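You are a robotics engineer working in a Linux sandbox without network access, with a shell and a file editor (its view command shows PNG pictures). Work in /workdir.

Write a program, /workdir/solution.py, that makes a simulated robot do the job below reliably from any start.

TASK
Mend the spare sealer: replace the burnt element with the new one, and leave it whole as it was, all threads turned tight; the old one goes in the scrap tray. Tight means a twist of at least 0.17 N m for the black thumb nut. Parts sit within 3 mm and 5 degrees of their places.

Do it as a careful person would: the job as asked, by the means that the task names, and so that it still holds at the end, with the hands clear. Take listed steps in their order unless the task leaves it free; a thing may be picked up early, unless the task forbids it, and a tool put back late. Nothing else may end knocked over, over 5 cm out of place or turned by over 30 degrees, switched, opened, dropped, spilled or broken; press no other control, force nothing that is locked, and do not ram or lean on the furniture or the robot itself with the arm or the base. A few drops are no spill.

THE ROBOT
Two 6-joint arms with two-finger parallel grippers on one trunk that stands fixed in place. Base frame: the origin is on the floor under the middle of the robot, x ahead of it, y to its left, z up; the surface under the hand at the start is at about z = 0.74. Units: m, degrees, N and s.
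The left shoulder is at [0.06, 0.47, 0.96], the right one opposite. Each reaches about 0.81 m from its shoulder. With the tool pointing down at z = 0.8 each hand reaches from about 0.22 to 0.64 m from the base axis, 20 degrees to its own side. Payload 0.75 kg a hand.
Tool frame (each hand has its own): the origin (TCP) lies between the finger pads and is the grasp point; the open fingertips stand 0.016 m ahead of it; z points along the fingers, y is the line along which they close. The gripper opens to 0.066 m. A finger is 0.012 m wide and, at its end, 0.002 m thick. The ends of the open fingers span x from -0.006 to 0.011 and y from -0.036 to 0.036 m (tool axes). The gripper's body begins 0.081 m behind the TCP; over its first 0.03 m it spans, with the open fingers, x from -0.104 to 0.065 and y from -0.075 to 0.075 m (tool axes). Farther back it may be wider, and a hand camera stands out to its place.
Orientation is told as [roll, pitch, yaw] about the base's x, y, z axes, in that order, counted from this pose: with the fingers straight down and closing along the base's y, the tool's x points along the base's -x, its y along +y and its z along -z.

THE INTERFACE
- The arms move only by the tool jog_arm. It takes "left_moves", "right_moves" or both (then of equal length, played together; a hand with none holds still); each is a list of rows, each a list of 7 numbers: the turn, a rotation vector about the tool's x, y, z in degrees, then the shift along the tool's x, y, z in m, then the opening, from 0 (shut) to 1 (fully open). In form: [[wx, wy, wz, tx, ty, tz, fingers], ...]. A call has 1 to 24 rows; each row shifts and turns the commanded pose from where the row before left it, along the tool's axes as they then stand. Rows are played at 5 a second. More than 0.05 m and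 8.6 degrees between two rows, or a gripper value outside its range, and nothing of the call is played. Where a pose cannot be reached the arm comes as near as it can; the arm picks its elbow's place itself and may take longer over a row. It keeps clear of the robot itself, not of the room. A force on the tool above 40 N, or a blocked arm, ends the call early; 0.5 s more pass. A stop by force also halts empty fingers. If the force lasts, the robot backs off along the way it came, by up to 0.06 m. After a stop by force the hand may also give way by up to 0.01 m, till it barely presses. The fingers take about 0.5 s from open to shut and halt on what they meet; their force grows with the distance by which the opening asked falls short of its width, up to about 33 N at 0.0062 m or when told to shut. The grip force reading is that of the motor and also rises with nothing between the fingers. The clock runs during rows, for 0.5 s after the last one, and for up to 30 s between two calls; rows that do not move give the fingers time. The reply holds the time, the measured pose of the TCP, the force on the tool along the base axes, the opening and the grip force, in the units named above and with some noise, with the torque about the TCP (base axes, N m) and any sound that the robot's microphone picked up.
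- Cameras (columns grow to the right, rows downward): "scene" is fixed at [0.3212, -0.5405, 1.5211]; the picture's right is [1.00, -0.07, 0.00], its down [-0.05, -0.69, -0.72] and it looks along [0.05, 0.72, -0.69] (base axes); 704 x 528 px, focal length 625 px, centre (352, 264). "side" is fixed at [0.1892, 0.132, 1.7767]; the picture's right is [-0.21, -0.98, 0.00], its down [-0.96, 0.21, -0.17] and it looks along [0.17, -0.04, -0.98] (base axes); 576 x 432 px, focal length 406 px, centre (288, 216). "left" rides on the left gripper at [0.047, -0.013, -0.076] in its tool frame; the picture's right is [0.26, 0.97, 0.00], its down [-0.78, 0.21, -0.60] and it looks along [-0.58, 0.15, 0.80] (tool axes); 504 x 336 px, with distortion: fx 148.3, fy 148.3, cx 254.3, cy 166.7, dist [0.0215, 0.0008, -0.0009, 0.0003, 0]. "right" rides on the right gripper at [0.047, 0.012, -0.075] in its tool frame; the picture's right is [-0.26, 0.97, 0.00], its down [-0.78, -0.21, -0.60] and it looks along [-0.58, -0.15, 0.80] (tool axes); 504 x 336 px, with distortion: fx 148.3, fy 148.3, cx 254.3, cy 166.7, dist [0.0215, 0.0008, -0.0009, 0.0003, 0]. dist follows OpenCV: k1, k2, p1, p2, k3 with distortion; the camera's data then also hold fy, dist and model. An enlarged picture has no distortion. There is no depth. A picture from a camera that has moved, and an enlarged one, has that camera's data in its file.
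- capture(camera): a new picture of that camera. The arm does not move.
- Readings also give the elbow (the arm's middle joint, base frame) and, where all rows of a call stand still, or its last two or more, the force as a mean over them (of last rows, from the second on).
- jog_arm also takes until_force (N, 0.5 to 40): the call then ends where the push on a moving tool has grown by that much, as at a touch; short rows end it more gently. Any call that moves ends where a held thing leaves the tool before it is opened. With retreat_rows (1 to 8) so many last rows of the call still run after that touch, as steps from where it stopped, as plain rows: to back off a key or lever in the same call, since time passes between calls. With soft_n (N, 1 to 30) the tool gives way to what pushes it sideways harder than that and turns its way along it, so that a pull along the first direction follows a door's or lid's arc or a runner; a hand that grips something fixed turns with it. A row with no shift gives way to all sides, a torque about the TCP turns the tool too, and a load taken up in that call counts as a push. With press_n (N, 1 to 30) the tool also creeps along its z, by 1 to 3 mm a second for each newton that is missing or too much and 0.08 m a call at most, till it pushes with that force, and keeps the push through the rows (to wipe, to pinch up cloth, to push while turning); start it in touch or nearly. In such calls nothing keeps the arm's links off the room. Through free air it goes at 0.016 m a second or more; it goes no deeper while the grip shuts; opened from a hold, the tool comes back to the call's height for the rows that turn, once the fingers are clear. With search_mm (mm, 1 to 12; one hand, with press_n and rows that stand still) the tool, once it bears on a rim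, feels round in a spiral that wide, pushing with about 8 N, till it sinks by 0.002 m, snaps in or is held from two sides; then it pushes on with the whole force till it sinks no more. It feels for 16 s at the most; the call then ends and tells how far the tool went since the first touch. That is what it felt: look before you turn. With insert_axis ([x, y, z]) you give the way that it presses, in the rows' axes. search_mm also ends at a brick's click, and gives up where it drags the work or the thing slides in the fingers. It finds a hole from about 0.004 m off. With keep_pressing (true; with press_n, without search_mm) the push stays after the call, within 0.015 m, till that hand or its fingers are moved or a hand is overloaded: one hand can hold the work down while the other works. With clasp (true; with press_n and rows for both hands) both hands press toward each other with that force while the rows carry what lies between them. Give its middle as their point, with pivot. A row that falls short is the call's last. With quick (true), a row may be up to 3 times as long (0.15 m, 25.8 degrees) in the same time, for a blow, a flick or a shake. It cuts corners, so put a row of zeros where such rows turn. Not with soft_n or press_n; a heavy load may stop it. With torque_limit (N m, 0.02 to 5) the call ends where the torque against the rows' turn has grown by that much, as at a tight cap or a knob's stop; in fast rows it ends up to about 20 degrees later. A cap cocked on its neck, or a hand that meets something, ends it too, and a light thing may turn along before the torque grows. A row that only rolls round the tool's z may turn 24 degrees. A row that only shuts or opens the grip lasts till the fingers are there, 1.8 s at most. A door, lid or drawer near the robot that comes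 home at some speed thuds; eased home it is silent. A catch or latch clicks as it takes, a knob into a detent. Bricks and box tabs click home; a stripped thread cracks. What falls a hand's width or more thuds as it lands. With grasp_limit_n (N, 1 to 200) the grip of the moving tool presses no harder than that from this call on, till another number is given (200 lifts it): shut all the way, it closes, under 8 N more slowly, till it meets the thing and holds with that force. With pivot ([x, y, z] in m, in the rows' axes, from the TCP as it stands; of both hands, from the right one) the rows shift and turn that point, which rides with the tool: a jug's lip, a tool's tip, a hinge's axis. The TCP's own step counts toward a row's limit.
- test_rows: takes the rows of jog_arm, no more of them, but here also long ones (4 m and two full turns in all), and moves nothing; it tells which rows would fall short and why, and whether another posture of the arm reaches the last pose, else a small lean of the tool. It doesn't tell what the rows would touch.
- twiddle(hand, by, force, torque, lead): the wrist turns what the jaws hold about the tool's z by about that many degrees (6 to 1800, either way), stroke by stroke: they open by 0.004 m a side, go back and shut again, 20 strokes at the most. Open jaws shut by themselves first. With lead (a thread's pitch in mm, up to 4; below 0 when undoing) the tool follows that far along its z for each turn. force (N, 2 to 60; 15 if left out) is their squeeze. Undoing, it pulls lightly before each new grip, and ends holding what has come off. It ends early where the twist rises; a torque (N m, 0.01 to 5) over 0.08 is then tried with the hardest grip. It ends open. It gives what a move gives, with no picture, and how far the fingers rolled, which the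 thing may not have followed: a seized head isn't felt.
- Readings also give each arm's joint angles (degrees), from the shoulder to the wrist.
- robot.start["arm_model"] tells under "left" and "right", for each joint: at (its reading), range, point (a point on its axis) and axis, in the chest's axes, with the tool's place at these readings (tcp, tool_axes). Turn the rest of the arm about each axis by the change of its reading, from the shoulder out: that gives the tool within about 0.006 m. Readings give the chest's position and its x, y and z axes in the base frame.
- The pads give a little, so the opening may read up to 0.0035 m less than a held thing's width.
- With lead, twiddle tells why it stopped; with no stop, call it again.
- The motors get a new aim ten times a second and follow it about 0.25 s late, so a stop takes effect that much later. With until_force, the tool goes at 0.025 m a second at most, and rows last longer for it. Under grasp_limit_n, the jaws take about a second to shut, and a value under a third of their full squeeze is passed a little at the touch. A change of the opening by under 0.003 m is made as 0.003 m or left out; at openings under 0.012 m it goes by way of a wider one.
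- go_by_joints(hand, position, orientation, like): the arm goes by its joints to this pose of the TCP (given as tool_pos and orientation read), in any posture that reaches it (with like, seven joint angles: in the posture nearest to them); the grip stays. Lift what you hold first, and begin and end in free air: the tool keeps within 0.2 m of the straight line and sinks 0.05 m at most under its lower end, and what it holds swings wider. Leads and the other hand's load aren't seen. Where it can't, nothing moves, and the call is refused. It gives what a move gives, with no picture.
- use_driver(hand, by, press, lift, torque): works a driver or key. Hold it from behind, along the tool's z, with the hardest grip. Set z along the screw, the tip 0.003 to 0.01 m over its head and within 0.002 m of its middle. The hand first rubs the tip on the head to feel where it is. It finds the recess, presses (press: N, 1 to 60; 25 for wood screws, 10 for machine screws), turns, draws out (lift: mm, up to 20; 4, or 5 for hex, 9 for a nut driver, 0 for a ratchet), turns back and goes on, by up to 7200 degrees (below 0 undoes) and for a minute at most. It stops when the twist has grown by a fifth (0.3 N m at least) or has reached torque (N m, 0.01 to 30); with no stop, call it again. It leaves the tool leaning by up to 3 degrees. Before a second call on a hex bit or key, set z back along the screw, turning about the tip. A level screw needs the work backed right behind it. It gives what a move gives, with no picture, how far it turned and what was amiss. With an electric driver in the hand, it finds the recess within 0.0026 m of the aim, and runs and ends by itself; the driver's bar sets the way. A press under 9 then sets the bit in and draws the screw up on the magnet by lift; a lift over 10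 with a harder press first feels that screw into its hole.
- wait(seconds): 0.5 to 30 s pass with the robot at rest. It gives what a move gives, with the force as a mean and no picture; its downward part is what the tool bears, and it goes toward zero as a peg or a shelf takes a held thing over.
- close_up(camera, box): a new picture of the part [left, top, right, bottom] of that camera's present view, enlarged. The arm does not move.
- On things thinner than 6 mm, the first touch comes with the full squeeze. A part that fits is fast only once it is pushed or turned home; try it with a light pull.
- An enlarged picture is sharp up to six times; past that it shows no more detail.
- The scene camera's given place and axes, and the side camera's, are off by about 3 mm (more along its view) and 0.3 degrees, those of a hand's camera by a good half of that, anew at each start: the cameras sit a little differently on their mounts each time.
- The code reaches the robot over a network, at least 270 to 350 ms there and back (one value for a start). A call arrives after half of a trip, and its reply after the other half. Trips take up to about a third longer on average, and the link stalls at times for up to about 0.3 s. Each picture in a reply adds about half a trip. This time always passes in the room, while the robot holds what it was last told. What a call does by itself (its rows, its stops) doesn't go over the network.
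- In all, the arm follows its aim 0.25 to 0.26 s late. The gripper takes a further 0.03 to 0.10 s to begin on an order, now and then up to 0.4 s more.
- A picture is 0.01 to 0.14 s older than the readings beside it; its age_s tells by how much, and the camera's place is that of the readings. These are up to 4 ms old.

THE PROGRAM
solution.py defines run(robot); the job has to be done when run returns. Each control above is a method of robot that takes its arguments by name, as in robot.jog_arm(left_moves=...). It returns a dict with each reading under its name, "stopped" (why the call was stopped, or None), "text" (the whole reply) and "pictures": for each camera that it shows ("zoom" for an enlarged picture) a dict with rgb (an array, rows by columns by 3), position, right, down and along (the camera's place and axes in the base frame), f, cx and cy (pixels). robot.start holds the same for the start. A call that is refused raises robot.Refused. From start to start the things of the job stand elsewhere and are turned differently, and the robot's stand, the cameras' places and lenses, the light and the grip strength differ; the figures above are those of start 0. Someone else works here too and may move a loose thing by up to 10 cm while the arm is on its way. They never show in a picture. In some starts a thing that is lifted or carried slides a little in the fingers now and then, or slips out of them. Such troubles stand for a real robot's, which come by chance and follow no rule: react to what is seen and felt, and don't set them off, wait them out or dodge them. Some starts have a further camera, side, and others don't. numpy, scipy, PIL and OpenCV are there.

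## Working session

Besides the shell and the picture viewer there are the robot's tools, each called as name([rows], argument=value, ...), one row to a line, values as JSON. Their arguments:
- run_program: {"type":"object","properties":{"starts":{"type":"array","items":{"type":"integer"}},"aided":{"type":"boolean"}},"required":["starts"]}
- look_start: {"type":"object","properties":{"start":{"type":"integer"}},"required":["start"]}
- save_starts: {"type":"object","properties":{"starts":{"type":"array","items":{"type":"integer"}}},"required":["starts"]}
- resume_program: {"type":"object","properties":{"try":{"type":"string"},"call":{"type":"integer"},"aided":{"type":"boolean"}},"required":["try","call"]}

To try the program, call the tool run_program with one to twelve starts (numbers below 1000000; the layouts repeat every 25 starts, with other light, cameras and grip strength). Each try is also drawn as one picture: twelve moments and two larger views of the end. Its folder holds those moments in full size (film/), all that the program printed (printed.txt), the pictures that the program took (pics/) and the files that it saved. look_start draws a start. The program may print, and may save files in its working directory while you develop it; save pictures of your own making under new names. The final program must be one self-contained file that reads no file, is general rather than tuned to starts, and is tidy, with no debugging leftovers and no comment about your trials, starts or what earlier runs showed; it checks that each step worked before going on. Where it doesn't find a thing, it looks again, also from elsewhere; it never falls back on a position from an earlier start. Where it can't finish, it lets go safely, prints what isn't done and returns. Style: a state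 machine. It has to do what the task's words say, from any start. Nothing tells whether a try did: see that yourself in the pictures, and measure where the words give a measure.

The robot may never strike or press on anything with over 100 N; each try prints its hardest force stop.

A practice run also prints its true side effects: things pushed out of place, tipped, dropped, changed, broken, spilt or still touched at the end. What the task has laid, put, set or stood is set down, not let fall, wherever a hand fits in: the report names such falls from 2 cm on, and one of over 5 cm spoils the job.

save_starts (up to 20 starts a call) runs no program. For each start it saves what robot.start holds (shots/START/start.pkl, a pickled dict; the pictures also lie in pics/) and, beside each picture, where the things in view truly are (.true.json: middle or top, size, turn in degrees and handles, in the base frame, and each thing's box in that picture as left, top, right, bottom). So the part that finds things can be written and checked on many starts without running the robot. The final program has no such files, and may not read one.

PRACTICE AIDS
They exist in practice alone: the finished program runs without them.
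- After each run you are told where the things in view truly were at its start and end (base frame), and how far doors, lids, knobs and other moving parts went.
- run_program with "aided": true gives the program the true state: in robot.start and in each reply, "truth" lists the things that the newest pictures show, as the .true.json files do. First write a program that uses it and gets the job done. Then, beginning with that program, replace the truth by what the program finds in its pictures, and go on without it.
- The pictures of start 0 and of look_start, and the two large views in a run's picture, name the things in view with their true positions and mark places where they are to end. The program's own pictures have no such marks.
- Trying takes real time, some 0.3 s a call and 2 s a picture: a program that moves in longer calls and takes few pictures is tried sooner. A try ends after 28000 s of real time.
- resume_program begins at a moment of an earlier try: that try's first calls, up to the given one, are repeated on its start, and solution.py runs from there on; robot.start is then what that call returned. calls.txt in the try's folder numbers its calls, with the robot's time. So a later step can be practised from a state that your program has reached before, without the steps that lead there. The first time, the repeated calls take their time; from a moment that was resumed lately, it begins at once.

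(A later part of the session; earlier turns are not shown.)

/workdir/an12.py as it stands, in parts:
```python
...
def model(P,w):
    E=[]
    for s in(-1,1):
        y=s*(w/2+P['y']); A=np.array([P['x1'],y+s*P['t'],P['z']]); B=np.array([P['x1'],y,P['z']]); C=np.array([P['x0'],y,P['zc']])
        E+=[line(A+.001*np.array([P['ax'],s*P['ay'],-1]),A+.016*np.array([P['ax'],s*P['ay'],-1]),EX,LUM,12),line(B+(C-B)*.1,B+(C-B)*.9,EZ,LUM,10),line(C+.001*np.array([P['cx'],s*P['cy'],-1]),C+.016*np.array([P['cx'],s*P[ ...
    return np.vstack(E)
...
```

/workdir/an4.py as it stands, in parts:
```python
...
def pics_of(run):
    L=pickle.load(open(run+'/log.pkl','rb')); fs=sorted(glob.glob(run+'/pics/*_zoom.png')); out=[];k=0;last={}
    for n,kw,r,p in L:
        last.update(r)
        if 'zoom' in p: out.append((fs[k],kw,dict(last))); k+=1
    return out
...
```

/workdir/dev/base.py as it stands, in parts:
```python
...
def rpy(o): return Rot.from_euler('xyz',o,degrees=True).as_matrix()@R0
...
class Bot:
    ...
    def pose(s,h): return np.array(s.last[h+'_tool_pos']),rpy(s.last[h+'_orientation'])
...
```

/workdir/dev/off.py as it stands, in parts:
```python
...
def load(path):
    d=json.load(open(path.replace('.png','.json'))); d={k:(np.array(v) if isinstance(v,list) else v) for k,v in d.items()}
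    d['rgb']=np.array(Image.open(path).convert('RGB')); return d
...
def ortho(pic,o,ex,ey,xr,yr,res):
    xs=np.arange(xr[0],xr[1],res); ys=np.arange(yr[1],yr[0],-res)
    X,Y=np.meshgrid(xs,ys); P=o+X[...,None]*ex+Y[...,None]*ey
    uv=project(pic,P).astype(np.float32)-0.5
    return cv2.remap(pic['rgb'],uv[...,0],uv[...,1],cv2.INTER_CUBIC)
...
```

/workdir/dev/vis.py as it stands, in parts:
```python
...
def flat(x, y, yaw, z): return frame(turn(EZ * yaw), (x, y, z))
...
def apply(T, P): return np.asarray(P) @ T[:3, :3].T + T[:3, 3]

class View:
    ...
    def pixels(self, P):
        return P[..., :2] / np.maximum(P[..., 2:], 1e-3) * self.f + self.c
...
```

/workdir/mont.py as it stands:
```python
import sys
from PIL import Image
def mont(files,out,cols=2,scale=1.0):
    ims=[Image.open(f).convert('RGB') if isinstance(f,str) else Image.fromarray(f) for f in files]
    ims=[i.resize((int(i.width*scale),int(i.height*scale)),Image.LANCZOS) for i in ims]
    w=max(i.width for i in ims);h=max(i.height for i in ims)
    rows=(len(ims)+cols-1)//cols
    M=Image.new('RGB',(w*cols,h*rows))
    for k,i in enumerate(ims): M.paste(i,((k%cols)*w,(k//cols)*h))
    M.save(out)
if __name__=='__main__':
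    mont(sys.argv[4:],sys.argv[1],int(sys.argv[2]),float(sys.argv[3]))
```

View /tmp/a.png

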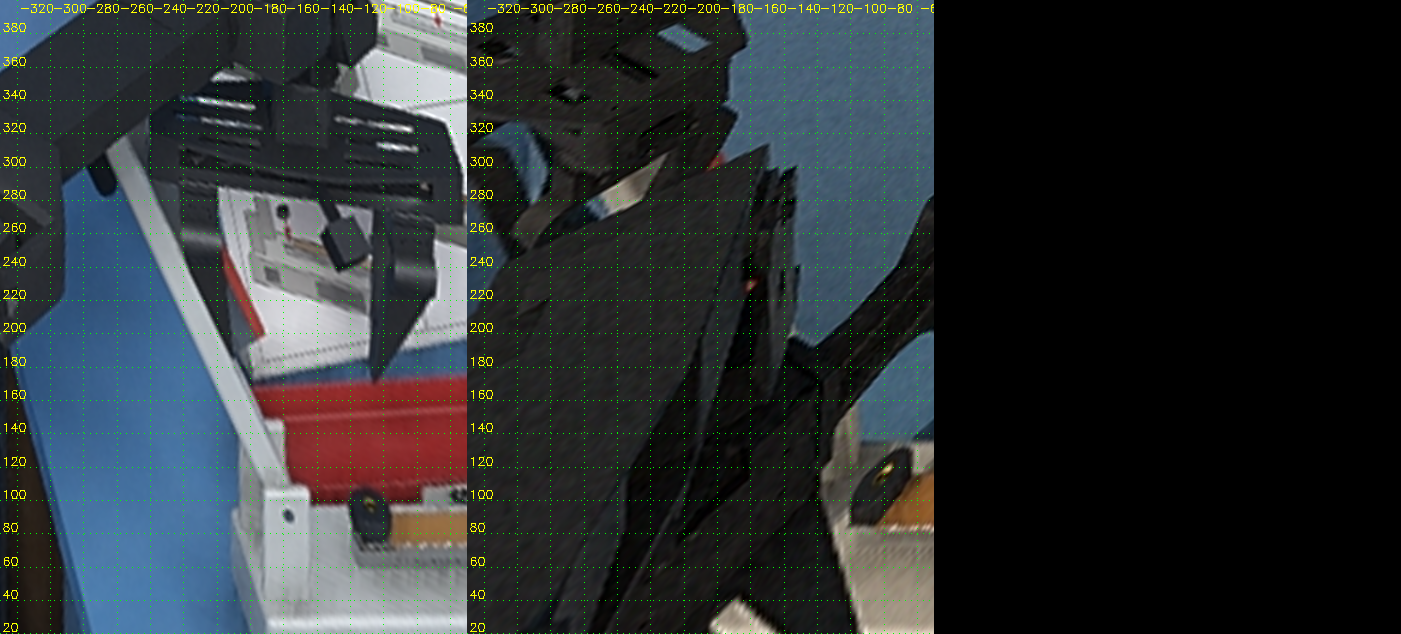

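```bash
cd /workdir && cat > an15.py <<'E'
exec(open('an4.py').read().split("if __name__")[0])
from mont import mont
np.set_printoptions(precision=2)
ims=[]
for s in range(12):
  th=json.load(open(f'shots/{s}/pics/000_side.true.json'))['things']+json.load(open(f'shots/{s}/pics/000_scene.true.json'))['things']
  def P(name):
      t=[t for t in th if t['name']==name and 'centre' in t][0]; return flat(*t['centre'][:2],np.radians(t['yaw']),0.74)
  for cam in('scene','side'):
    pic=load(f'shots/{s}/pics/000_{cam}.png'); v=View(pic); out=f'{s:2d} {cam:5s}'
    xs=np.linspace(-1,1,21)
    for n,name,L,y,z in(('white','jaw cover',.11,.022,.0475),('orange','jaw cover',.08,0,.0665),('red','scrap tray',.11,0,.004),('wood','strip rest',.04,.02,.008),('el','new element',.08,0,.021),('table','strip rest',.2,.075,0)):
        X=np.vstack([np.c_[xs*L,0*xs+k*y,0*xs+z] for k in(-1,1)]); m=v.at(v.pixels(apply(inv(v.pose)@P(name),X))[None])[0]
        m=m[m[:,0]>=np.percentile(m[:,0],50)]; out+=f' {n} '+str(np.median(m,0)[[0,1,3]])
    print(out)
    if s in(3,6,9,11): ims.append(ortho(pic,np.array([0,0,.76]),-EY,EX,(-.5,.5),(.1,.75),.0025))
mont(ims,'/tmp/a.png',4)
E
python3 an15.py
```

```text
 0 scene white [5.11 0.14 0.11] orange [4.7  0.94 0.58] red [4.32 1.13 0.1 ] wood [4.71 0.7  0.44] el [5.12 0.19 0.13] table [ 4.57 -0.44 -0.13]
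 0 side  white [5.01 0.16 0.12] orange [4.66 0.9  0.56] red [4.3  1.15 0.11] wood [4.72 0.72 0.45] el [5.08 0.23 0.16] table [ 4.75 -0.47 -0.14]
 1 scene white [5.01 0.03 0.03] orange [4.66 0.77 0.47] red [4.26 1.01 0.02] wood [4.77 0.59 0.37] el [5.23 0.13 0.1 ] table [ 4.72 -0.62 -0.24]
 1 side  white [4.99 0.06 0.06] orange [4.67 0.79 0.5 ] red [4.33 1.01 0.06] wood [4.75 0.61 0.38] el [5.26 0.14 0.12] table [ 4.71 -0.58 -0.21]
 2 scene white [4.98 0.14 0.08] orange [4.53 0.83 0.47] red [4.04 1.1  0.04] wood [4.52 0.71 0.41] el [5.18 0.25 0.16] table [ 4.69 -0.49 -0.19]
 2 side  white [5.01 0.19 0.1 ] orange [4.61 0.93 0.53] red [4.2  1.16 0.09] wood [4.66 0.74 0.43] el [5.01 0.25 0.14] table [ 4.78 -0.45 -0.17]
 3 scene white [ 5.14 -0.01  0.  ] orange [4.64 0.02 0.02] red [ 3.86  0.89 -0.02] wood [4.57 0.59 0.36] el [5.12 0.15 0.11] table [ 4.54 -0.63 -0.26]
 3 side  white [ 4.92 -0.01  0.01] orange [4.53 0.73 0.44] red [ 4.13  0.94 -0.01] wood [4.59 0.54 0.33] el [5.04 0.06 0.06] table [ 4.66 -0.65 -0.27]
 4 scene white [4.88 0.11 0.08] orange [4.69 0.5  0.27] red [4.47 0.84 0.09] wood [4.82 0.58 0.36] el [4.41 0.44 0.29] table [5.09 0.03 0.05]
 4 side  white [5.11 0.12 0.1 ] orange [4.7  0.89 0.56] red [4.29 1.13 0.09] wood [4.75 0.68 0.44] el [5.15 0.19 0.15] table [ 4.74 -0.51 -0.17]
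 5 scene white [5.05 0.01 0.03] orange [4.68 0.76 0.47] red [4.24 0.99 0.01] wood [4.71 0.57 0.37] el [5.04 0.06 0.06] table [ 4.78 -0.63 -0.24]
 5 side  white [4.93 0.09 0.09] orange [4.51 0.8  0.51] red [4.09 1.03 0.09] wood [4.51 0.65 0.41] el [5.13 0.17 0.13] table [ 4.48 -0.53 -0.18]
 6 scene white [5.  0.4 0.2] orange [4.83 0.74 0.39] red [4.51 0.86 0.09] wood [ 3.7  -0.07 -0.03] el [5.42 0.14 0.12] table [ 4.92 -0.32 -0.13]
 6 side  white [4.88 0.19 0.13] orange [4.48 0.94 0.56] red [4.04 1.17 0.12] wood [4.47 0.79 0.47] el [5.02 0.24 0.16] table [ 4.61 -0.46 -0.15]
 7 scene white [5.04 0.25 0.14] orange [4.73 0.8  0.42] red [4.43 0.93 0.1 ] wood [4.65 0.72 0.38] el [5.13 0.24 0.12] table [5.05 0.23 0.12]
 7 side  white [4.93 0.22 0.13] orange [4.54 0.98 0.57] red [4.13 1.24 0.12] wood [4.57 0.79 0.46] el [4.96 0.28 0.17] table [ 4.66 -0.43 -0.15]
 8 scene white [4.99 0.2  0.14] orange [4.61 0.97 0.59] red [4.21 1.2  0.14] wood [4.68 0.77 0.48] el [5.19 0.25 0.17] table [ 4.53 -0.43 -0.12]
 8 side  white [4.97 0.15 0.12] orange [4.63 0.9  0.55] red [4.26 1.12 0.09] wood [4.7  0.69 0.44] el [5.09 0.21 0.16] table [ 4.58 -0.48 -0.16]
 9 scene white [ 5.16 -0.04 -0.02] orange [4.77 0.68 0.4 ] red [ 4.32  0.98 -0.03] wood [4.82 0.54 0.34] el [ 5.23 -0.    0.01] table [ 4.93 -0.67 -0.28]
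 9 side  white [5.17 0.01 0.02] orange [4.82 0.76 0.46] red [4.44 1.01 0.01] wood [4.92 0.57 0.36] el [5.21 0.04 0.04] table [ 5.01 -0.61 -0.24]
10 scene white [5.05 0.19 0.11] orange [4.61 0.95 0.55] red [4.14 1.2  0.1 ] wood [4.14 0.69 0.41] el [3.94 0.04 0.01] table [ 4.27 -0.42 -0.15]
10 side  white [4.95 0.15 0.1 ] orange [4.62 0.86 0.5 ] red [4.24 1.09 0.08] wood [4.69 0.7  0.42] el [5.19 0.2  0.13] table [ 4.65 -0.47 -0.17]
11 scene white [4.95 0.14 0.08] orange [4.58 0.8  0.46] red [4.17 0.95 0.07] wood [4.57 0.61 0.36] el [4.84 0.14 0.07] table [ 4.67 -0.49 -0.19]
11 side  white [4.89 0.13 0.08] orange [4.51 0.9  0.54] red [4.08 1.08 0.06] wood [4.62 0.67 0.41] el [4.93 0.19 0.12] table [ 4.61 -0.5  -0.19]
```

View /tmp/a.png

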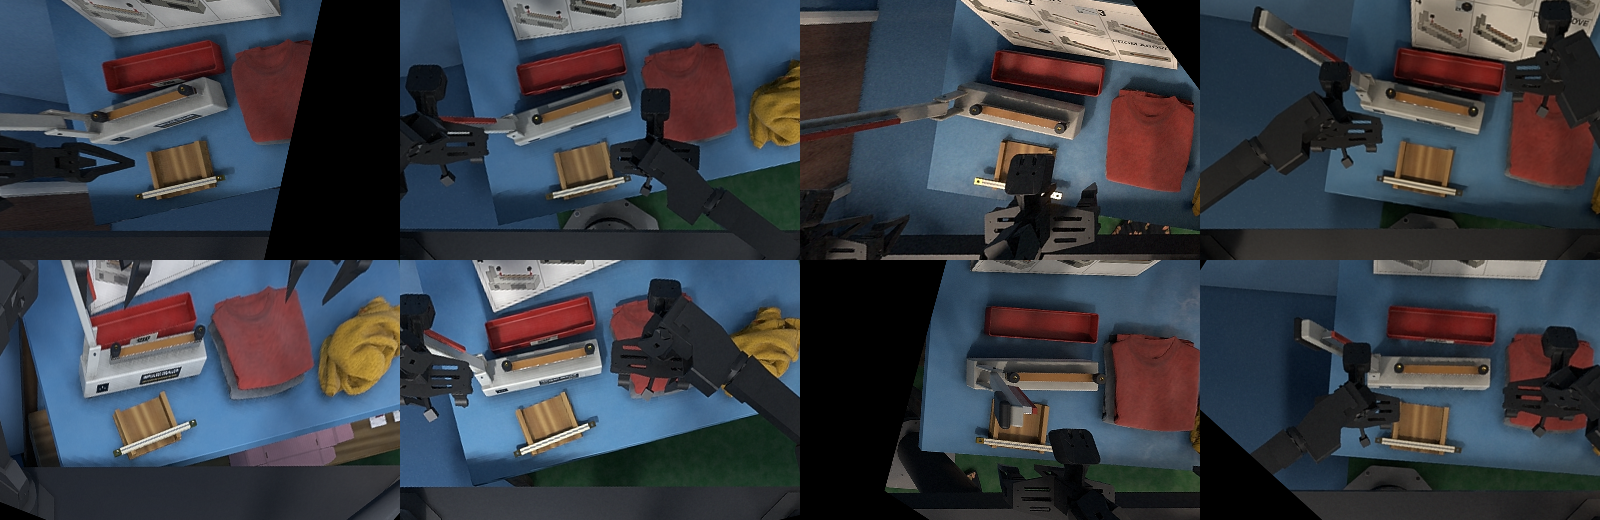

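```bash
cd /workdir && python3 - <<'E'
exec(open('an4.py').read().split("if __name__")[0])
from mont import mont
ps=[p for p in pics_of('runs/007_start7') if p[1]['box']==[0,0,504,336]]
fs=[ps[i][0] for i in(0,3,-3,-1)]+sorted(glob.glob('runs/005_start4/pics/*_right.png'))[-4:]
mont([(255*(load(f)['rgb']/255.)**.6).astype(np.uint8) for f in fs],'/tmp/a.png',3,1.1)
print({k:v for k,v in load(ps[0][0]).items() if k!='rgb'})
E
```

```text
{'position': array([ 0.4114, -0.0063,  0.9504]), 'right': array([-0.6302,  0.7372, -0.2435]), 'down': array([0.4882, 0.6202, 0.6141]), 'along': array([ 0.6038,  0.268 , -0.7507]), 'f': 150.5, 'cx': 254.1, 'cy': 164.1, 'age_s': 0.046}
```

View /tmp/a.png

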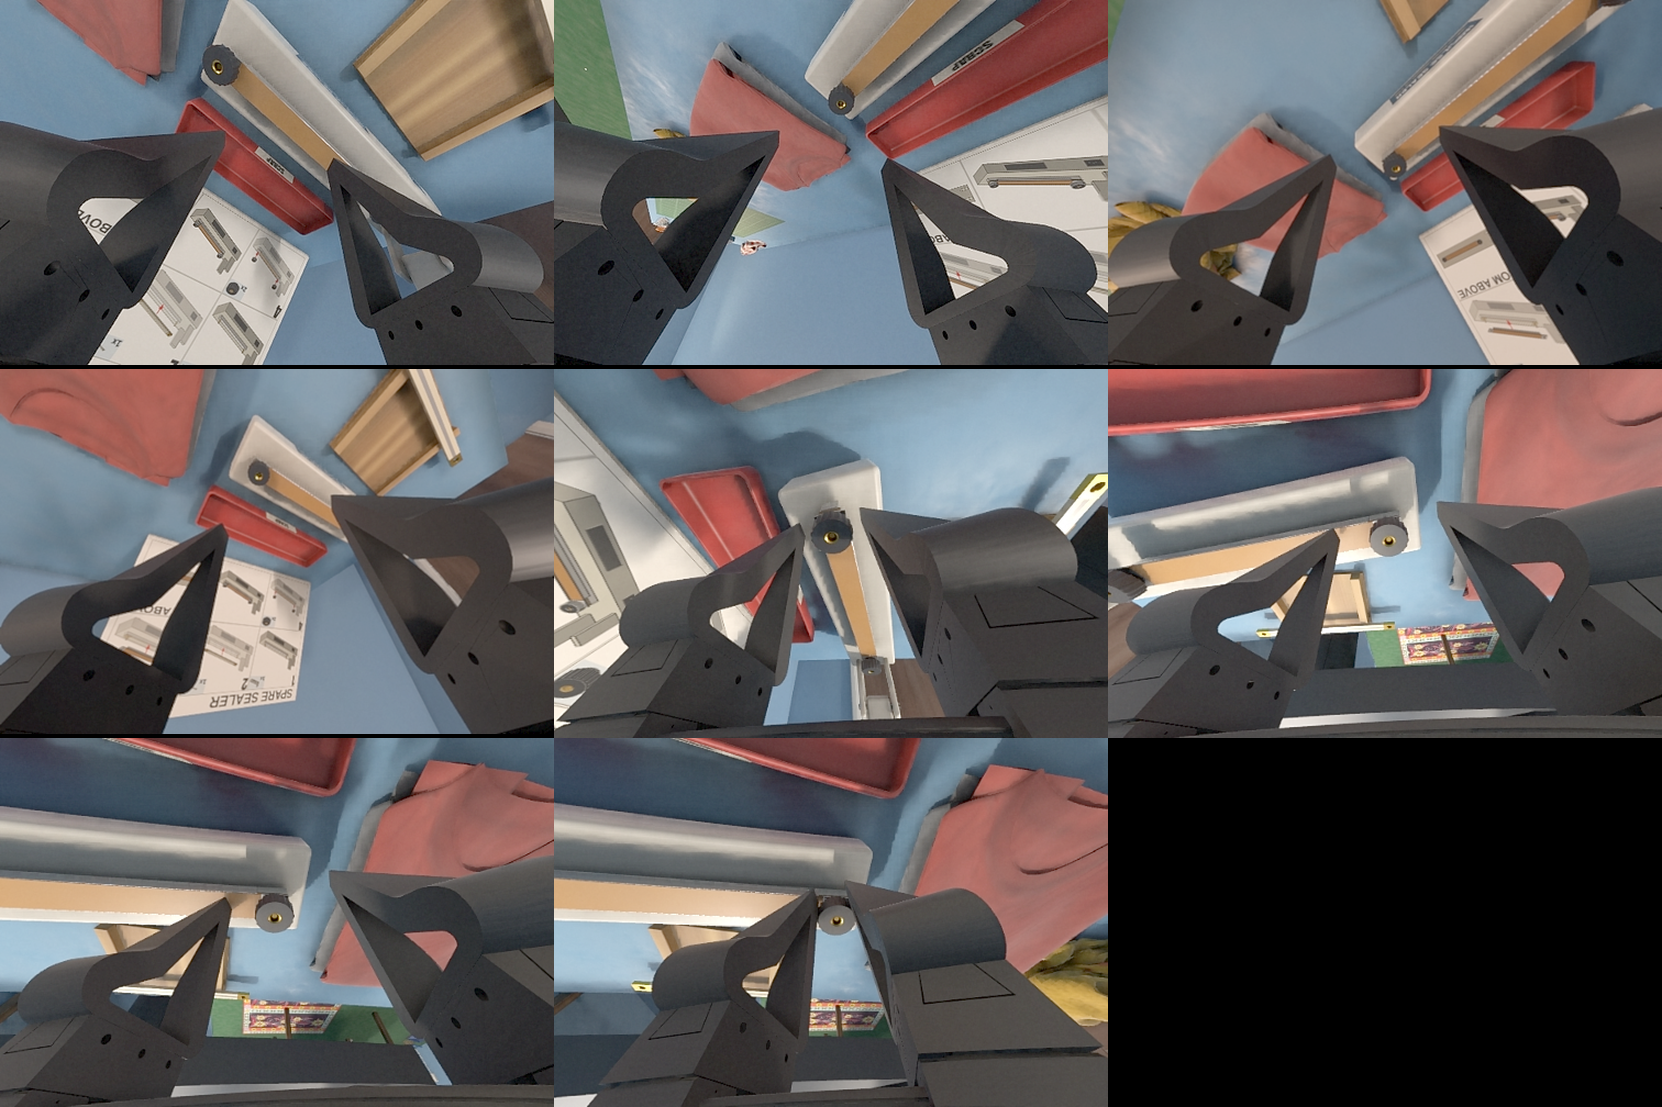

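```bash
mkdir -p /workdir/src && cd /workdir/src && cat > a_head.py <<'E'
"""Mend the spare sealer: nuts off, cover off, change the element, cover on, nuts tight."""
import cv2
import numpy as np
from scipy.spatial.transform import Rotation

MM, DEG = 0.001, np.pi / 180
EX, EY, EZ = np.eye(3)
TABLE = 0.74
HANDS = ("left", "right")


class Trouble(Exception):
    """A step did not work; the state machine decides what to do about it."""


# ---------------------------------------------------------------- rigid motions

def unit(v):
    v = np.asarray(v, float)
    return v / (np.linalg.norm(v, axis=-1, keepdims=True) + 1e-12)


def turn(w):
    return cv2.Rodrigues(np.asarray(w, float))[0]


def frame(R=np.eye(3), p=(0, 0, 0)):
    T = np.eye(4)
    T[:3, :3], T[:3, 3] = R, p
    return T


def shift(x=0.0, y=0.0, z=0.0):
    return frame(p=(x, y, z))


def spin(w, about=(0, 0, 0)):
    R = turn(w)
    return frame(R, about - R @ about)


def twist(x):
    return frame(turn(x[3:]), x[:3])


def untwist(T):
    return np.r_[T[:3, 3], Rotation.from_matrix(T[:3, :3]).as_rotvec()]


def flat(x, y, yaw, z=TABLE):
    return frame(turn(EZ * yaw), (x, y, z))


def inv(T):
    return frame(T[:3, :3].T, -T[:3, :3].T @ T[:3, 3])


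def apply(T, P):
    return np.asarray(P) @ T[:3, :3].T + T[:3, 3]


def heading(T):
    return np.arctan2(T[1, 0], T[0, 0])


def tilt(T):
    return np.arccos(np.clip(T[2, 2], -1, 1))


def gap(A, B):
    return np.linalg.norm(A[:3, 3] - B[:3, 3])


def between(A, B, step, angle):
    """Poses on the straight way from A to B, B included."""
    d = untwist(inv(A) @ B)
    n = int(np.ceil(max(np.linalg.norm(d[:3]) / step, np.linalg.norm(d[3:]) / angle, 1)))
    return [A @ twist(d * (i + 1) / n) for i in range(n)]


def pointing_down(p, yaw, lean=0.0, grip=(0, 0, 0)):
    """Tool pose with its point grip at p, its x toward yaw and the wrist leant toward that side."""
    R = turn(EZ * yaw) @ turn(EY * lean) @ np.diag([1.0, -1, -1])
    return frame(R, p - R @ grip)

E
cat > b_vision.py <<'E'

# ---------------------------------------------------------------- pictures

LUM, WARM, SAT, GOLD = np.eye(4)
WHITE, ORANGE, RED, WOOD, BLUE, BLACK = range(6)
HUES = np.array([(0.1, 0.08), (0.85, 0.5), (1.05, 0.06), (0.66, 0.4), (-0.52, -0.2)])


class View:
    """One undistorted picture, with the maps that edges and colours are read from."""

    def __init__(self, pic):
        self.rgb = np.asarray(pic["rgb"])
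        self.f, self.c = pic["f"], np.array([pic["cx"], pic["cy"]]) - 0.5
        axes = np.array([pic["right"], pic["down"], pic["along"]]).T
        self.pose = frame(Rotation.from_matrix(axes).as_matrix(), pic["position"])
        self.size = np.array(self.rgb.shape[1::-1])
        r, g, b = cv2.split(np.log(cv2.GaussianBlur(self.rgb.astype(np.float32), (0, 0), 0.7) + 12))
        self.maps = cv2.merge([(r + g + b) / 3, r - b, np.hypot(r - b, 1.15 * (g - (r + b) / 2)), g - b])
        self.clear = np.ones(self.rgb.shape[:2], np.uint8)

    def pixels(self, P):
        return P[..., :2] / np.maximum(P[..., 2:], MM) * self.f + self.c

    def hide(self, P, margin=2):
        """Leave out what the convex hull of these points (camera frame) covers."""
        hull = cv2.convexHull(np.clip(self.pixels(P), -2e4, 2e4).round().astype(np.int32))
        cv2.fillConvexPoly(self.clear, hull, 0)
        cv2.polylines(self.clear, [hull], True, 0, 2 * margin)

    def sees(self, uv, margin=2):
        inside = ((uv > margin) & (uv < self.size - 1 - margin)).all(-1)
        i = np.clip(uv, 0, self.size - 1).astype(int)
        return inside & (self.clear[i[..., 1], i[..., 0]] > 0)

    def at(self, uv):
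        uv = uv.astype(np.float32)
        return cv2.remap(self.maps, uv[..., 0], uv[..., 1], cv2.INTER_LINEAR, borderMode=cv2.BORDER_REPLICATE)

    def colours(self, P):
        """For world points (rows by columns): how much each colour shows there, from -1 to 1; 0 if unseen."""
        P = apply(inv(self.pose), P)
        uv = self.pixels(P)
        m = self.at(uv)
        light = np.clip((m[..., 0] - np.percentile(self.maps[::4, ::4, 0], 85) + 1.0) / 0.3, 0, 1)
        off = np.hypot(m[..., 1, None] - HUES[:, 0], 1.5 * (m[..., 3, None] - HUES[:, 1]))
        score = np.clip((0.45 - off) / 0.2, 0, 1)
        black = score[..., WHITE] * (1 - light)
        score[..., WHITE] *= light
        return (2 * np.dstack([score, black]) - 1) * (self.sees(uv) & (P[..., 2] > 0.02))[..., None]


def spots(xs, ys, z, colour, weight=1.0):
    """Rows of: point, the colour that it has (weight above 0) or has not, weight."""
    return np.array([(x * MM, y * MM, z * MM, colour, weight) for x in xs for y in ys])


def locate(views, pattern, centre, span, yaws, base=TABLE, step=4 * MM):
    """The level pose near centre at which a colour pattern suits the views best, and its score (1 at most)."""
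    pad, n = int(0.21 / step), (np.array(span) / step).astype(int)
    x, y = np.meshgrid(*[centre[k] + step * np.arange(-n[k] - pad, n[k] + pad + 1) for k in (0, 1)], indexing="ij")
    layers, best = {}, (None, -1.0)
    for yaw in yaws:
        T = flat(centre[0], centre[1], yaw, base)
        total, weight = np.zeros(2 * n + 1, np.float32), 0.0
        for k, view in enumerate(views):
            S = pattern(apply(inv(T), view.pose[:3, 3]))
            cells = (S[:, :3] @ T[:2, :3].T / step).round().astype(int) + pad
            for (i, j), (z, colour, w) in zip(cells, S[:, 2:]):
                if (k, z) not in layers:
                    layers[k, z] = view.colours(np.dstack([x, y, 0 * x + base + z])).transpose(2, 0, 1).copy()
                total += w * layers[k, z][int(colour), i:i + total.shape[0], j:j + total.shape[1]]
            weight += np.abs(S[:, 4]).sum()
        total = cv2.GaussianBlur(total, (0, 0), 0.7) / weight
        i, j = np.unravel_index(total.argmax(), total.shape)
        if total[i, j] > best[1]:
            best = flat(x[i + pad, 0], y[0, j + pad], yaw, base), float(total[i, j])
    return best


def edge(P, tangent, out, rise, weight=1.0):
    """Rows of: point, tangent, outward direction, the map that rises outward, weight."""
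    parts = ((tangent, 3), (out, 3), (rise, 4), (weight, 1))
    return np.hstack([P] + [np.broadcast_to(v, (len(P), k)) for v, k in parts])


def line(a, b, out, rise, n, weight=1.0):
    a, b = np.array(a, float) * MM, np.array(b, float) * MM
    return edge(a + ((np.arange(n) + 0.5) / n)[:, None] * (b - a), unit(b - a), out, rise, weight)


def arc(centre, r, rise, n, mid=0.0, half=np.pi, weight=1.0):
    a = mid + half * ((np.arange(n) + 0.5) * 2 / n - 1)
    out = np.c_[np.cos(a), np.sin(a), 0 * a]
    return edge((np.array(centre) + r * out) * MM, np.cross(EZ, out), out, rise, weight)


def outline(box, r, eye, rise, pitch):
    """The silhouette of a box with edges rounded by r (mm), as seen from eye."""
    ends, rows = np.array(box, float) + [[r], [-r]], []
    for k, axis in enumerate(np.eye(3)):
        i, j = (k + 1) % 3, (k + 2) % 3
        for si, sj, s in np.ndindex(2, 2, 2):
            a = ends[0].copy()
            a[i], a[j] = ends[si, i], ends[sj, j]
            d = (eye / MM - a) * (1 - axis)
            sine = min(1.0, r / np.linalg.norm(d))
            n = (2 * s - 1) * np.cross(axis, unit(d)) * np.sqrt(1 - sine ** 2) + unit(d) * sine
            if n[i] * (si - 0.5) >= 0 and n[j] * (sj - 0.5) >= 0:
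                length = ends[1, k] - ends[0, k]
                rows.append(line(a + r * n, a + r * n + axis * length, n, rise, max(2, round(length / pitch))))
    return np.vstack(rows)


def unhidden(rows, eye, boxes):
    """The rows whose points lie behind none of the boxes (mm), as seen from eye."""
    d = rows[:, :3] - eye + 1e-9
    for lo, hi in np.array(boxes) * MM:
        t0, t1 = (lo - eye) / d, (hi - eye) / d
        near, far = np.minimum(t0, t1).max(1), np.maximum(t0, t1).min(1)
        keep = ~((near < far) & (near < 1) & (far > 0))
        rows, d = rows[keep], d[keep]
    return rows


def match(view, T, E, reach, floor=0.09):
    """Seek each model edge within reach pixels along its normal: edges in view, places, normals, found."""
    P = apply(T, E[:, :3])
    uv = view.pixels(P)
    seen = (P[:, 2] > 0.02) & view.sees(uv)
    E, P, uv = E[seen], P[seen], uv[seen]
    if not len(E):
        return E, uv, uv, np.zeros(0, bool)
    t = unit(view.pixels(P + 1e-4 * E[:, 3:6] @ T[:3, :3].T) - uv)
    n = np.c_[t[:, 1], -t[:, 0]]
    n *= np.sign((n * (view.pixels(P + 1e-4 * E[:, 6:9] @ T[:3, :3].T) - uv)).sum(1) + 1e-12)[:, None]
    s = np.arange(-reach - 2, reach + 3)
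    at = uv[:, None] + s[None, :, None] * n[:, None]
    level = (sum(view.at(at + k * t[:, None]) for k in (-2, 0, 2)) * E[:, None, 9:13]).sum(-1) / 3
    slope = np.where(view.sees(at[:, 1:-1], 0), level[:, 2:] - level[:, :-2], 0)
    mid, s = slope[:, 1:-1], s[2:-2]
    peaks = np.where((mid >= slope[:, :-2]) & (mid >= slope[:, 2:]), mid, 0)
    i, k = np.arange(len(E)), (peaks * (1 - 0.5 * (s / reach) ** 2)).argmax(1)
    a, b, c = slope[i, k], slope[i, k + 1], slope[i, k + 2]
    off = s[k] + np.clip(0.5 * (c - a) / np.maximum(2 * b - a - c, 1e-6), -0.5, 0.5)
    return E, uv + off[:, None] * n, n, peaks[i, k] > floor


class Fit:
    """The pose of an edge model in views of one camera place, from a guess T with covariance prior."""

    def __init__(self, views, T, model, prior, reach=8):
        self.T, self.cov, self.step = T, prior, np.zeros(6)
        weight = np.linalg.inv(prior)
        for wide in [r for r in (20, 13, 8, 5, 3) if r <= reach] + [2, 2]:
            E = model(inv(self.T)[:3, 3])
            found = [(v, max(2, round(wide * np.sqrt(v.f / 200)))) for v in views]
            found = [(v, r) + match(v, self.T, E, r) for v, r in found]
            for _ in range(4):
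                A, g, self.hits, self.seen = weight.copy(), weight @ self.step, 0.0, 0.0
                for v, r, e, uv, n, ok in found:
                    self.seen += e[:, 13].sum()
                    e, uv, n = e[ok], uv[ok], n[ok]
                    P = apply(self.T, e[:, :3])
                    miss = ((v.pixels(P) - uv) * n).sum(1)
                    d = v.f / P[:, 2:] * np.c_[n, -(n * P[:, :2]).sum(1) / P[:, 2]] @ self.T[:3, :3]
                    J = np.c_[d, np.cross(e[:, :3], d)]
                    w = e[:, 13] / (1 + (miss / (0.4 * r)) ** 2) ** 2 / (0.4 * r) ** 2
                    A, g = A + J.T @ (J * w[:, None]), g + J.T @ (w * miss)
                    self.hits += e[np.abs(miss) < 1.0, 13].sum()
                self.cov = np.linalg.inv(A)
                self.T = self.T @ twist(-self.cov @ g)
                self.step = untwist(inv(T) @ self.T)
        self.share = self.hits / max(self.seen, 1.0)


def spread(x, y, z, roll, pitch, yaw):
    """A pose covariance from standard deviations in mm and degrees."""
    return np.diag(np.array([x * MM, y * MM, z * MM, roll * DEG, pitch * DEG, yaw * DEG]) ** 2)

E
cat > c_shapes.py <<'E'

# ---------------------------------------------------------------- shapes, in mm
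# The sealer's frame lies on the table midway between the studs, x toward its free end, y away from the robot.

STUD_X = 100
BODY = ((-175, -36.3, 4.5), (125, 36.3, 47.5))
CHEEKS = ((-176, -26, 48), (-142, 26, 113))
LABELS = ((-35, 65, 12.5, 38.4), (-145, -115, 14.4, 36.2))
NUT_SEAT, NUT_HEIGHT = 67, 14
OPENING = 66


def sealer_pattern(eye):
    along = range(-130, 121, 25)
    ring = np.vstack([spots(along, (-46, 46), 0, WHITE, -1), spots((135,), (-24, -8, 8, 24), 0, WHITE, -2),
                      spots(along, (-52, 52), 47, WHITE, -0.5), spots((140,), (-24, -8, 8, 24), 47, WHITE, -1)])
    d = eye - ring[:, :3]
    rear = ring[:, :3] - d * (ring[:, 2:3] / d[:, 2:3])
    ring = ring[(np.abs(rear[:, 1]) > 42 * MM) | (rear[:, 0] > 131 * MM)]
    top = np.vstack([spots(along, (-29, 29), 47, WHITE), spots((119,), (-24, 24), 47, WHITE, 3)])
    return np.vstack([unhidden(ring, eye, [BODY]), unhidden(top, eye, [((-112, -10, 48), (112, 10, 67))])])


def whole_sealer_pattern(eye):
    return np.vstack([sealer_pattern(eye), spots(range(-75, 76, 25), (-5, 5), 66.5, ORANGE),
                      spots((-107, -93, 93, 107), (-4, 4), 81, BLACK)])


def sealer_edges(eye):
    E = [outline(BODY, 4.5, eye, SAT, 5)]
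    y = BODY[0][1]
    if eye[1] < (y - 10) * MM:
        for x0, x1, z0, z1 in LABELS:
            E += [line((x0, y, z0), (x1, y, z0), -EZ, LUM, 8), line((x0, y, z1), (x1, y, z1), EZ, LUM, 8),
                  line((x0, y, z0), (x0, y, z1), -EX, LUM, 5), line((x1, y, z0), (x1, y, z1), EX, LUM, 5)]
    nuts = [((s * STUD_X - 12, -12, 67), (s * STUD_X + 12, 12, 86)) for s in (-1, 1)]
    return unhidden(np.vstack(E), eye, [CHEEKS, ((-300, -18, 100), (-140, 18, 360)), ((-110, -10, 48), (110, 10, 67))] + nuts)


def nut_edges(eye):
    """The nut's frame lies in the middle of its underside."""
    away = np.arctan2(-eye[1], -eye[0])
    half = np.pi - np.arccos(min(1.0, 11.4 * MM / np.hypot(*eye[:2])))
    return np.vstack([arc((0, 0, NUT_HEIGHT), 3.96, -GOLD, 16), arc((0, 0, NUT_HEIGHT), 11.35, LUM, 16, away, half, 0.5)])


def placed(model, T):
    """An edge model, put at the pose T of another frame."""
    def edges(eye):
        E = model(apply(inv(T), eye)).copy()
        E[:, :9] = (E[:, :9].reshape(-1, 3) @ T[:3, :3].T).reshape(-1, 9)
        E[:, :3] += T[:3, 3]
        return E
    return edges


def finger_edges(width):
    """The outline of the fingers' ends, in the tool frame."""
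    E = []
    for s in (-1, 1):
        y = s * (width / 2 - 0.1)
        a, b, c = np.array([(8.9, y + s * 1.7, 15.5), (8.9, y, 15.5), (-1.1, y, 15.4)])
        front, rear = np.array([(0.161, s * 0.543, -1), (-0.369, s * 0.104, -1)])
        E += [line(a + front, a + 16 * front, EX, LUM, 12), line(b - EX, c + EX, EZ, LUM, 10),
              line(c + rear, c + 16 * rear, -EX, LUM, 12)]
    return np.vstack(E)


def finger_corners(width, side):
    """Corners of one finger's hull, in the tool frame."""
    P = np.array([(8.9, 0, 15.5), (8.9, 1.8, 15.5), (-1.1, 0, 15.5), (-1.1, 1.8, 15.5), (13, 17, -12), (18, 25, -38),
                  (23, 24, -50), (23, 4, -52), (-24, 6, -44), (-28, 5, -52), (-28, 24, -52), (20, 24, -68),
                  (20, 4, -68), (-20, 4, -68), (-20, 24, -68)], float)
    return (P + (0, width / 2, 0)) * (MM, side * MM, MM)

E
cd .. && cat > dev/t1.py <<'E'
import sys; sys.path.insert(0,'/workdir')
exec(open('/workdir/an4.py').read().split("if __name__")[0])
for f in('a_head','b_vision','c_shapes'): exec(open(f'/workdir/src/{f}.py').read())
from mont import mont
import time
def sealer_true(s):
    N=sorted([t['centre'] for t in json.load(open(f'shots/{s}/pics/000_side.true.json'))['things'] if 'nut' in t['name']],key=lambda p:-p[1])
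    if len(N)<2: N=sorted([t['centre'] for t in json.load(open(f'shots/{s}/pics/000_scene.true.json'))['things'] if 'nut' in t['name']],key=lambda p:-p[1])
    H,F=np.array(N)[:,:2]; return flat(*(H+F)/2,np.arctan2(*(F-H)[::-1]))
E
cat > an16.py <<'E'
exec(open('dev/t1.py').read())
for s in range(12):
    S=sealer_true(s); out=f'{s}'
    for cam in('scene','side'):
        t=time.time(); v=View(load(f'shots/{s}/pics/000_{cam}.png'))
        for pat in(sealer_pattern,whole_sealer_pattern):
            T,sc=locate([v],pat,(0.45,0),(0.22,0.35),np.arange(-135,-44,3)*DEG)
            e=untwist(inv(S)@T); out+=f' | {cam} {sc:.2f} {(e[:2]*1000).round()} {e[5]/DEG:.1f}'
    print(out,round(time.time()-t,2))
ps=[p for p in pics_of('runs/007_start7') if p[1]['box']==[0,0,504,336]]+[p for p in pics_of('runs/007_start7') if p[1]['box']==[189,110,315,194]]
ims=[]
for i in(0,3,-7,-8,-1,-4):
    f,kw,L=ps[i]; h=kw['camera']; v=View(load(f)); T=inv(v.pose)@frame(rpy(L[h+'_orientation']),L[h+'_tool_pos'])
    for s in(-1,1): v.hide(apply(T,finger_corners(L[h+'_grip_width']*1000,s)))
    im=(255*(v.rgb/255.)**.6).astype(np.uint8); im[...,1][v.clear==0]//=2; ims.append(im)
mont(ims,'/tmp/a.png',3)
E
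python3 an16.py
```

```text
0 | scene 0.93 [34.  2.] 0.7 | scene 0.82 [10.  0.] 0.7 | side 0.91 [-2. -1.] 0.7 | side 0.75 [ 2. -0.] 0.7 0.29
1 | scene 0.95 [-14.  -5.] -1.2 | scene 0.75 [-10.  -5.] -1.2 | side 0.98 [-6. -4.] -1.2 | side 0.85 [-2. -4.] -1.2 0.3
2 | scene 0.92 [19. 10.] -0.4 | scene 0.80 [6. 7.] -0.4 | side 0.94 [2. 3.] 2.6 | side 0.78 [2. 3.] -0.4 0.29
3 | scene 0.90 [-17.  11.] 0.2 | scene 0.77 [-17.  11.] 0.2 | side 0.92 [-1. -2.] 0.2 | side 0.73 [0. 1.] 0.2 0.32
4 | scene 0.99 [-2. -6.] 2.2 | scene 0.70 [ 2. -7.] -0.8 | side 0.87 [-1. -2.] -0.8 | side 0.73 [-0.  2.] -0.8 0.29
5 | scene 0.97 [-7. -0.] 0.6 | scene 0.77 [9. 0.] 0.6 | side 0.93 [1. 0.] 0.6 | side 0.80 [1. 4.] 0.6 0.33
6 | scene 0.99 [ 2. -1.] 0.4 | scene 0.74 [ 2. -1.] 3.4 | side 0.97 [-2. -2.] -2.6 | side 0.81 [1. 3.] 0.4 0.3
7 | scene 0.99 [0. 1.] 2.1 | scene 0.76 [-4.  2.] -0.9 | side 0.91 [4. 1.] -0.9 | side 0.76 [4. 1.] -0.9 0.28
8 | scene 0.94 [-2. -4.] 0.4 | scene 0.82 [-2. -4.] 0.4 | side 0.97 [-6. -3.] 0.4 | side 0.75 [-6. -3.] 0.4 0.29
9 | scene 0.96 [-4.  1.] -2.3 | scene 0.58 [-4.  1.] -2.3 | side 0.94 [-5. -7.] 0.7 | side 0.71 [-5. -3.] 0.7 0.27
10 | scene 0.86 [-5.  4.] -0.1 | scene 0.81 [-5.  4.] -0.1 | side 0.96 [ 1. -5.] -0.1 | side 0.76 [ 1. -5.] -0.1 0.29
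11 | scene 0.91 [-6.  3.] 0.9 | scene 0.75 [-2.  3.] 0.9 | side 0.85 [ 2. -0.] 0.9 | side 0.70 [ 2. -0.] 0.9 0.31
```

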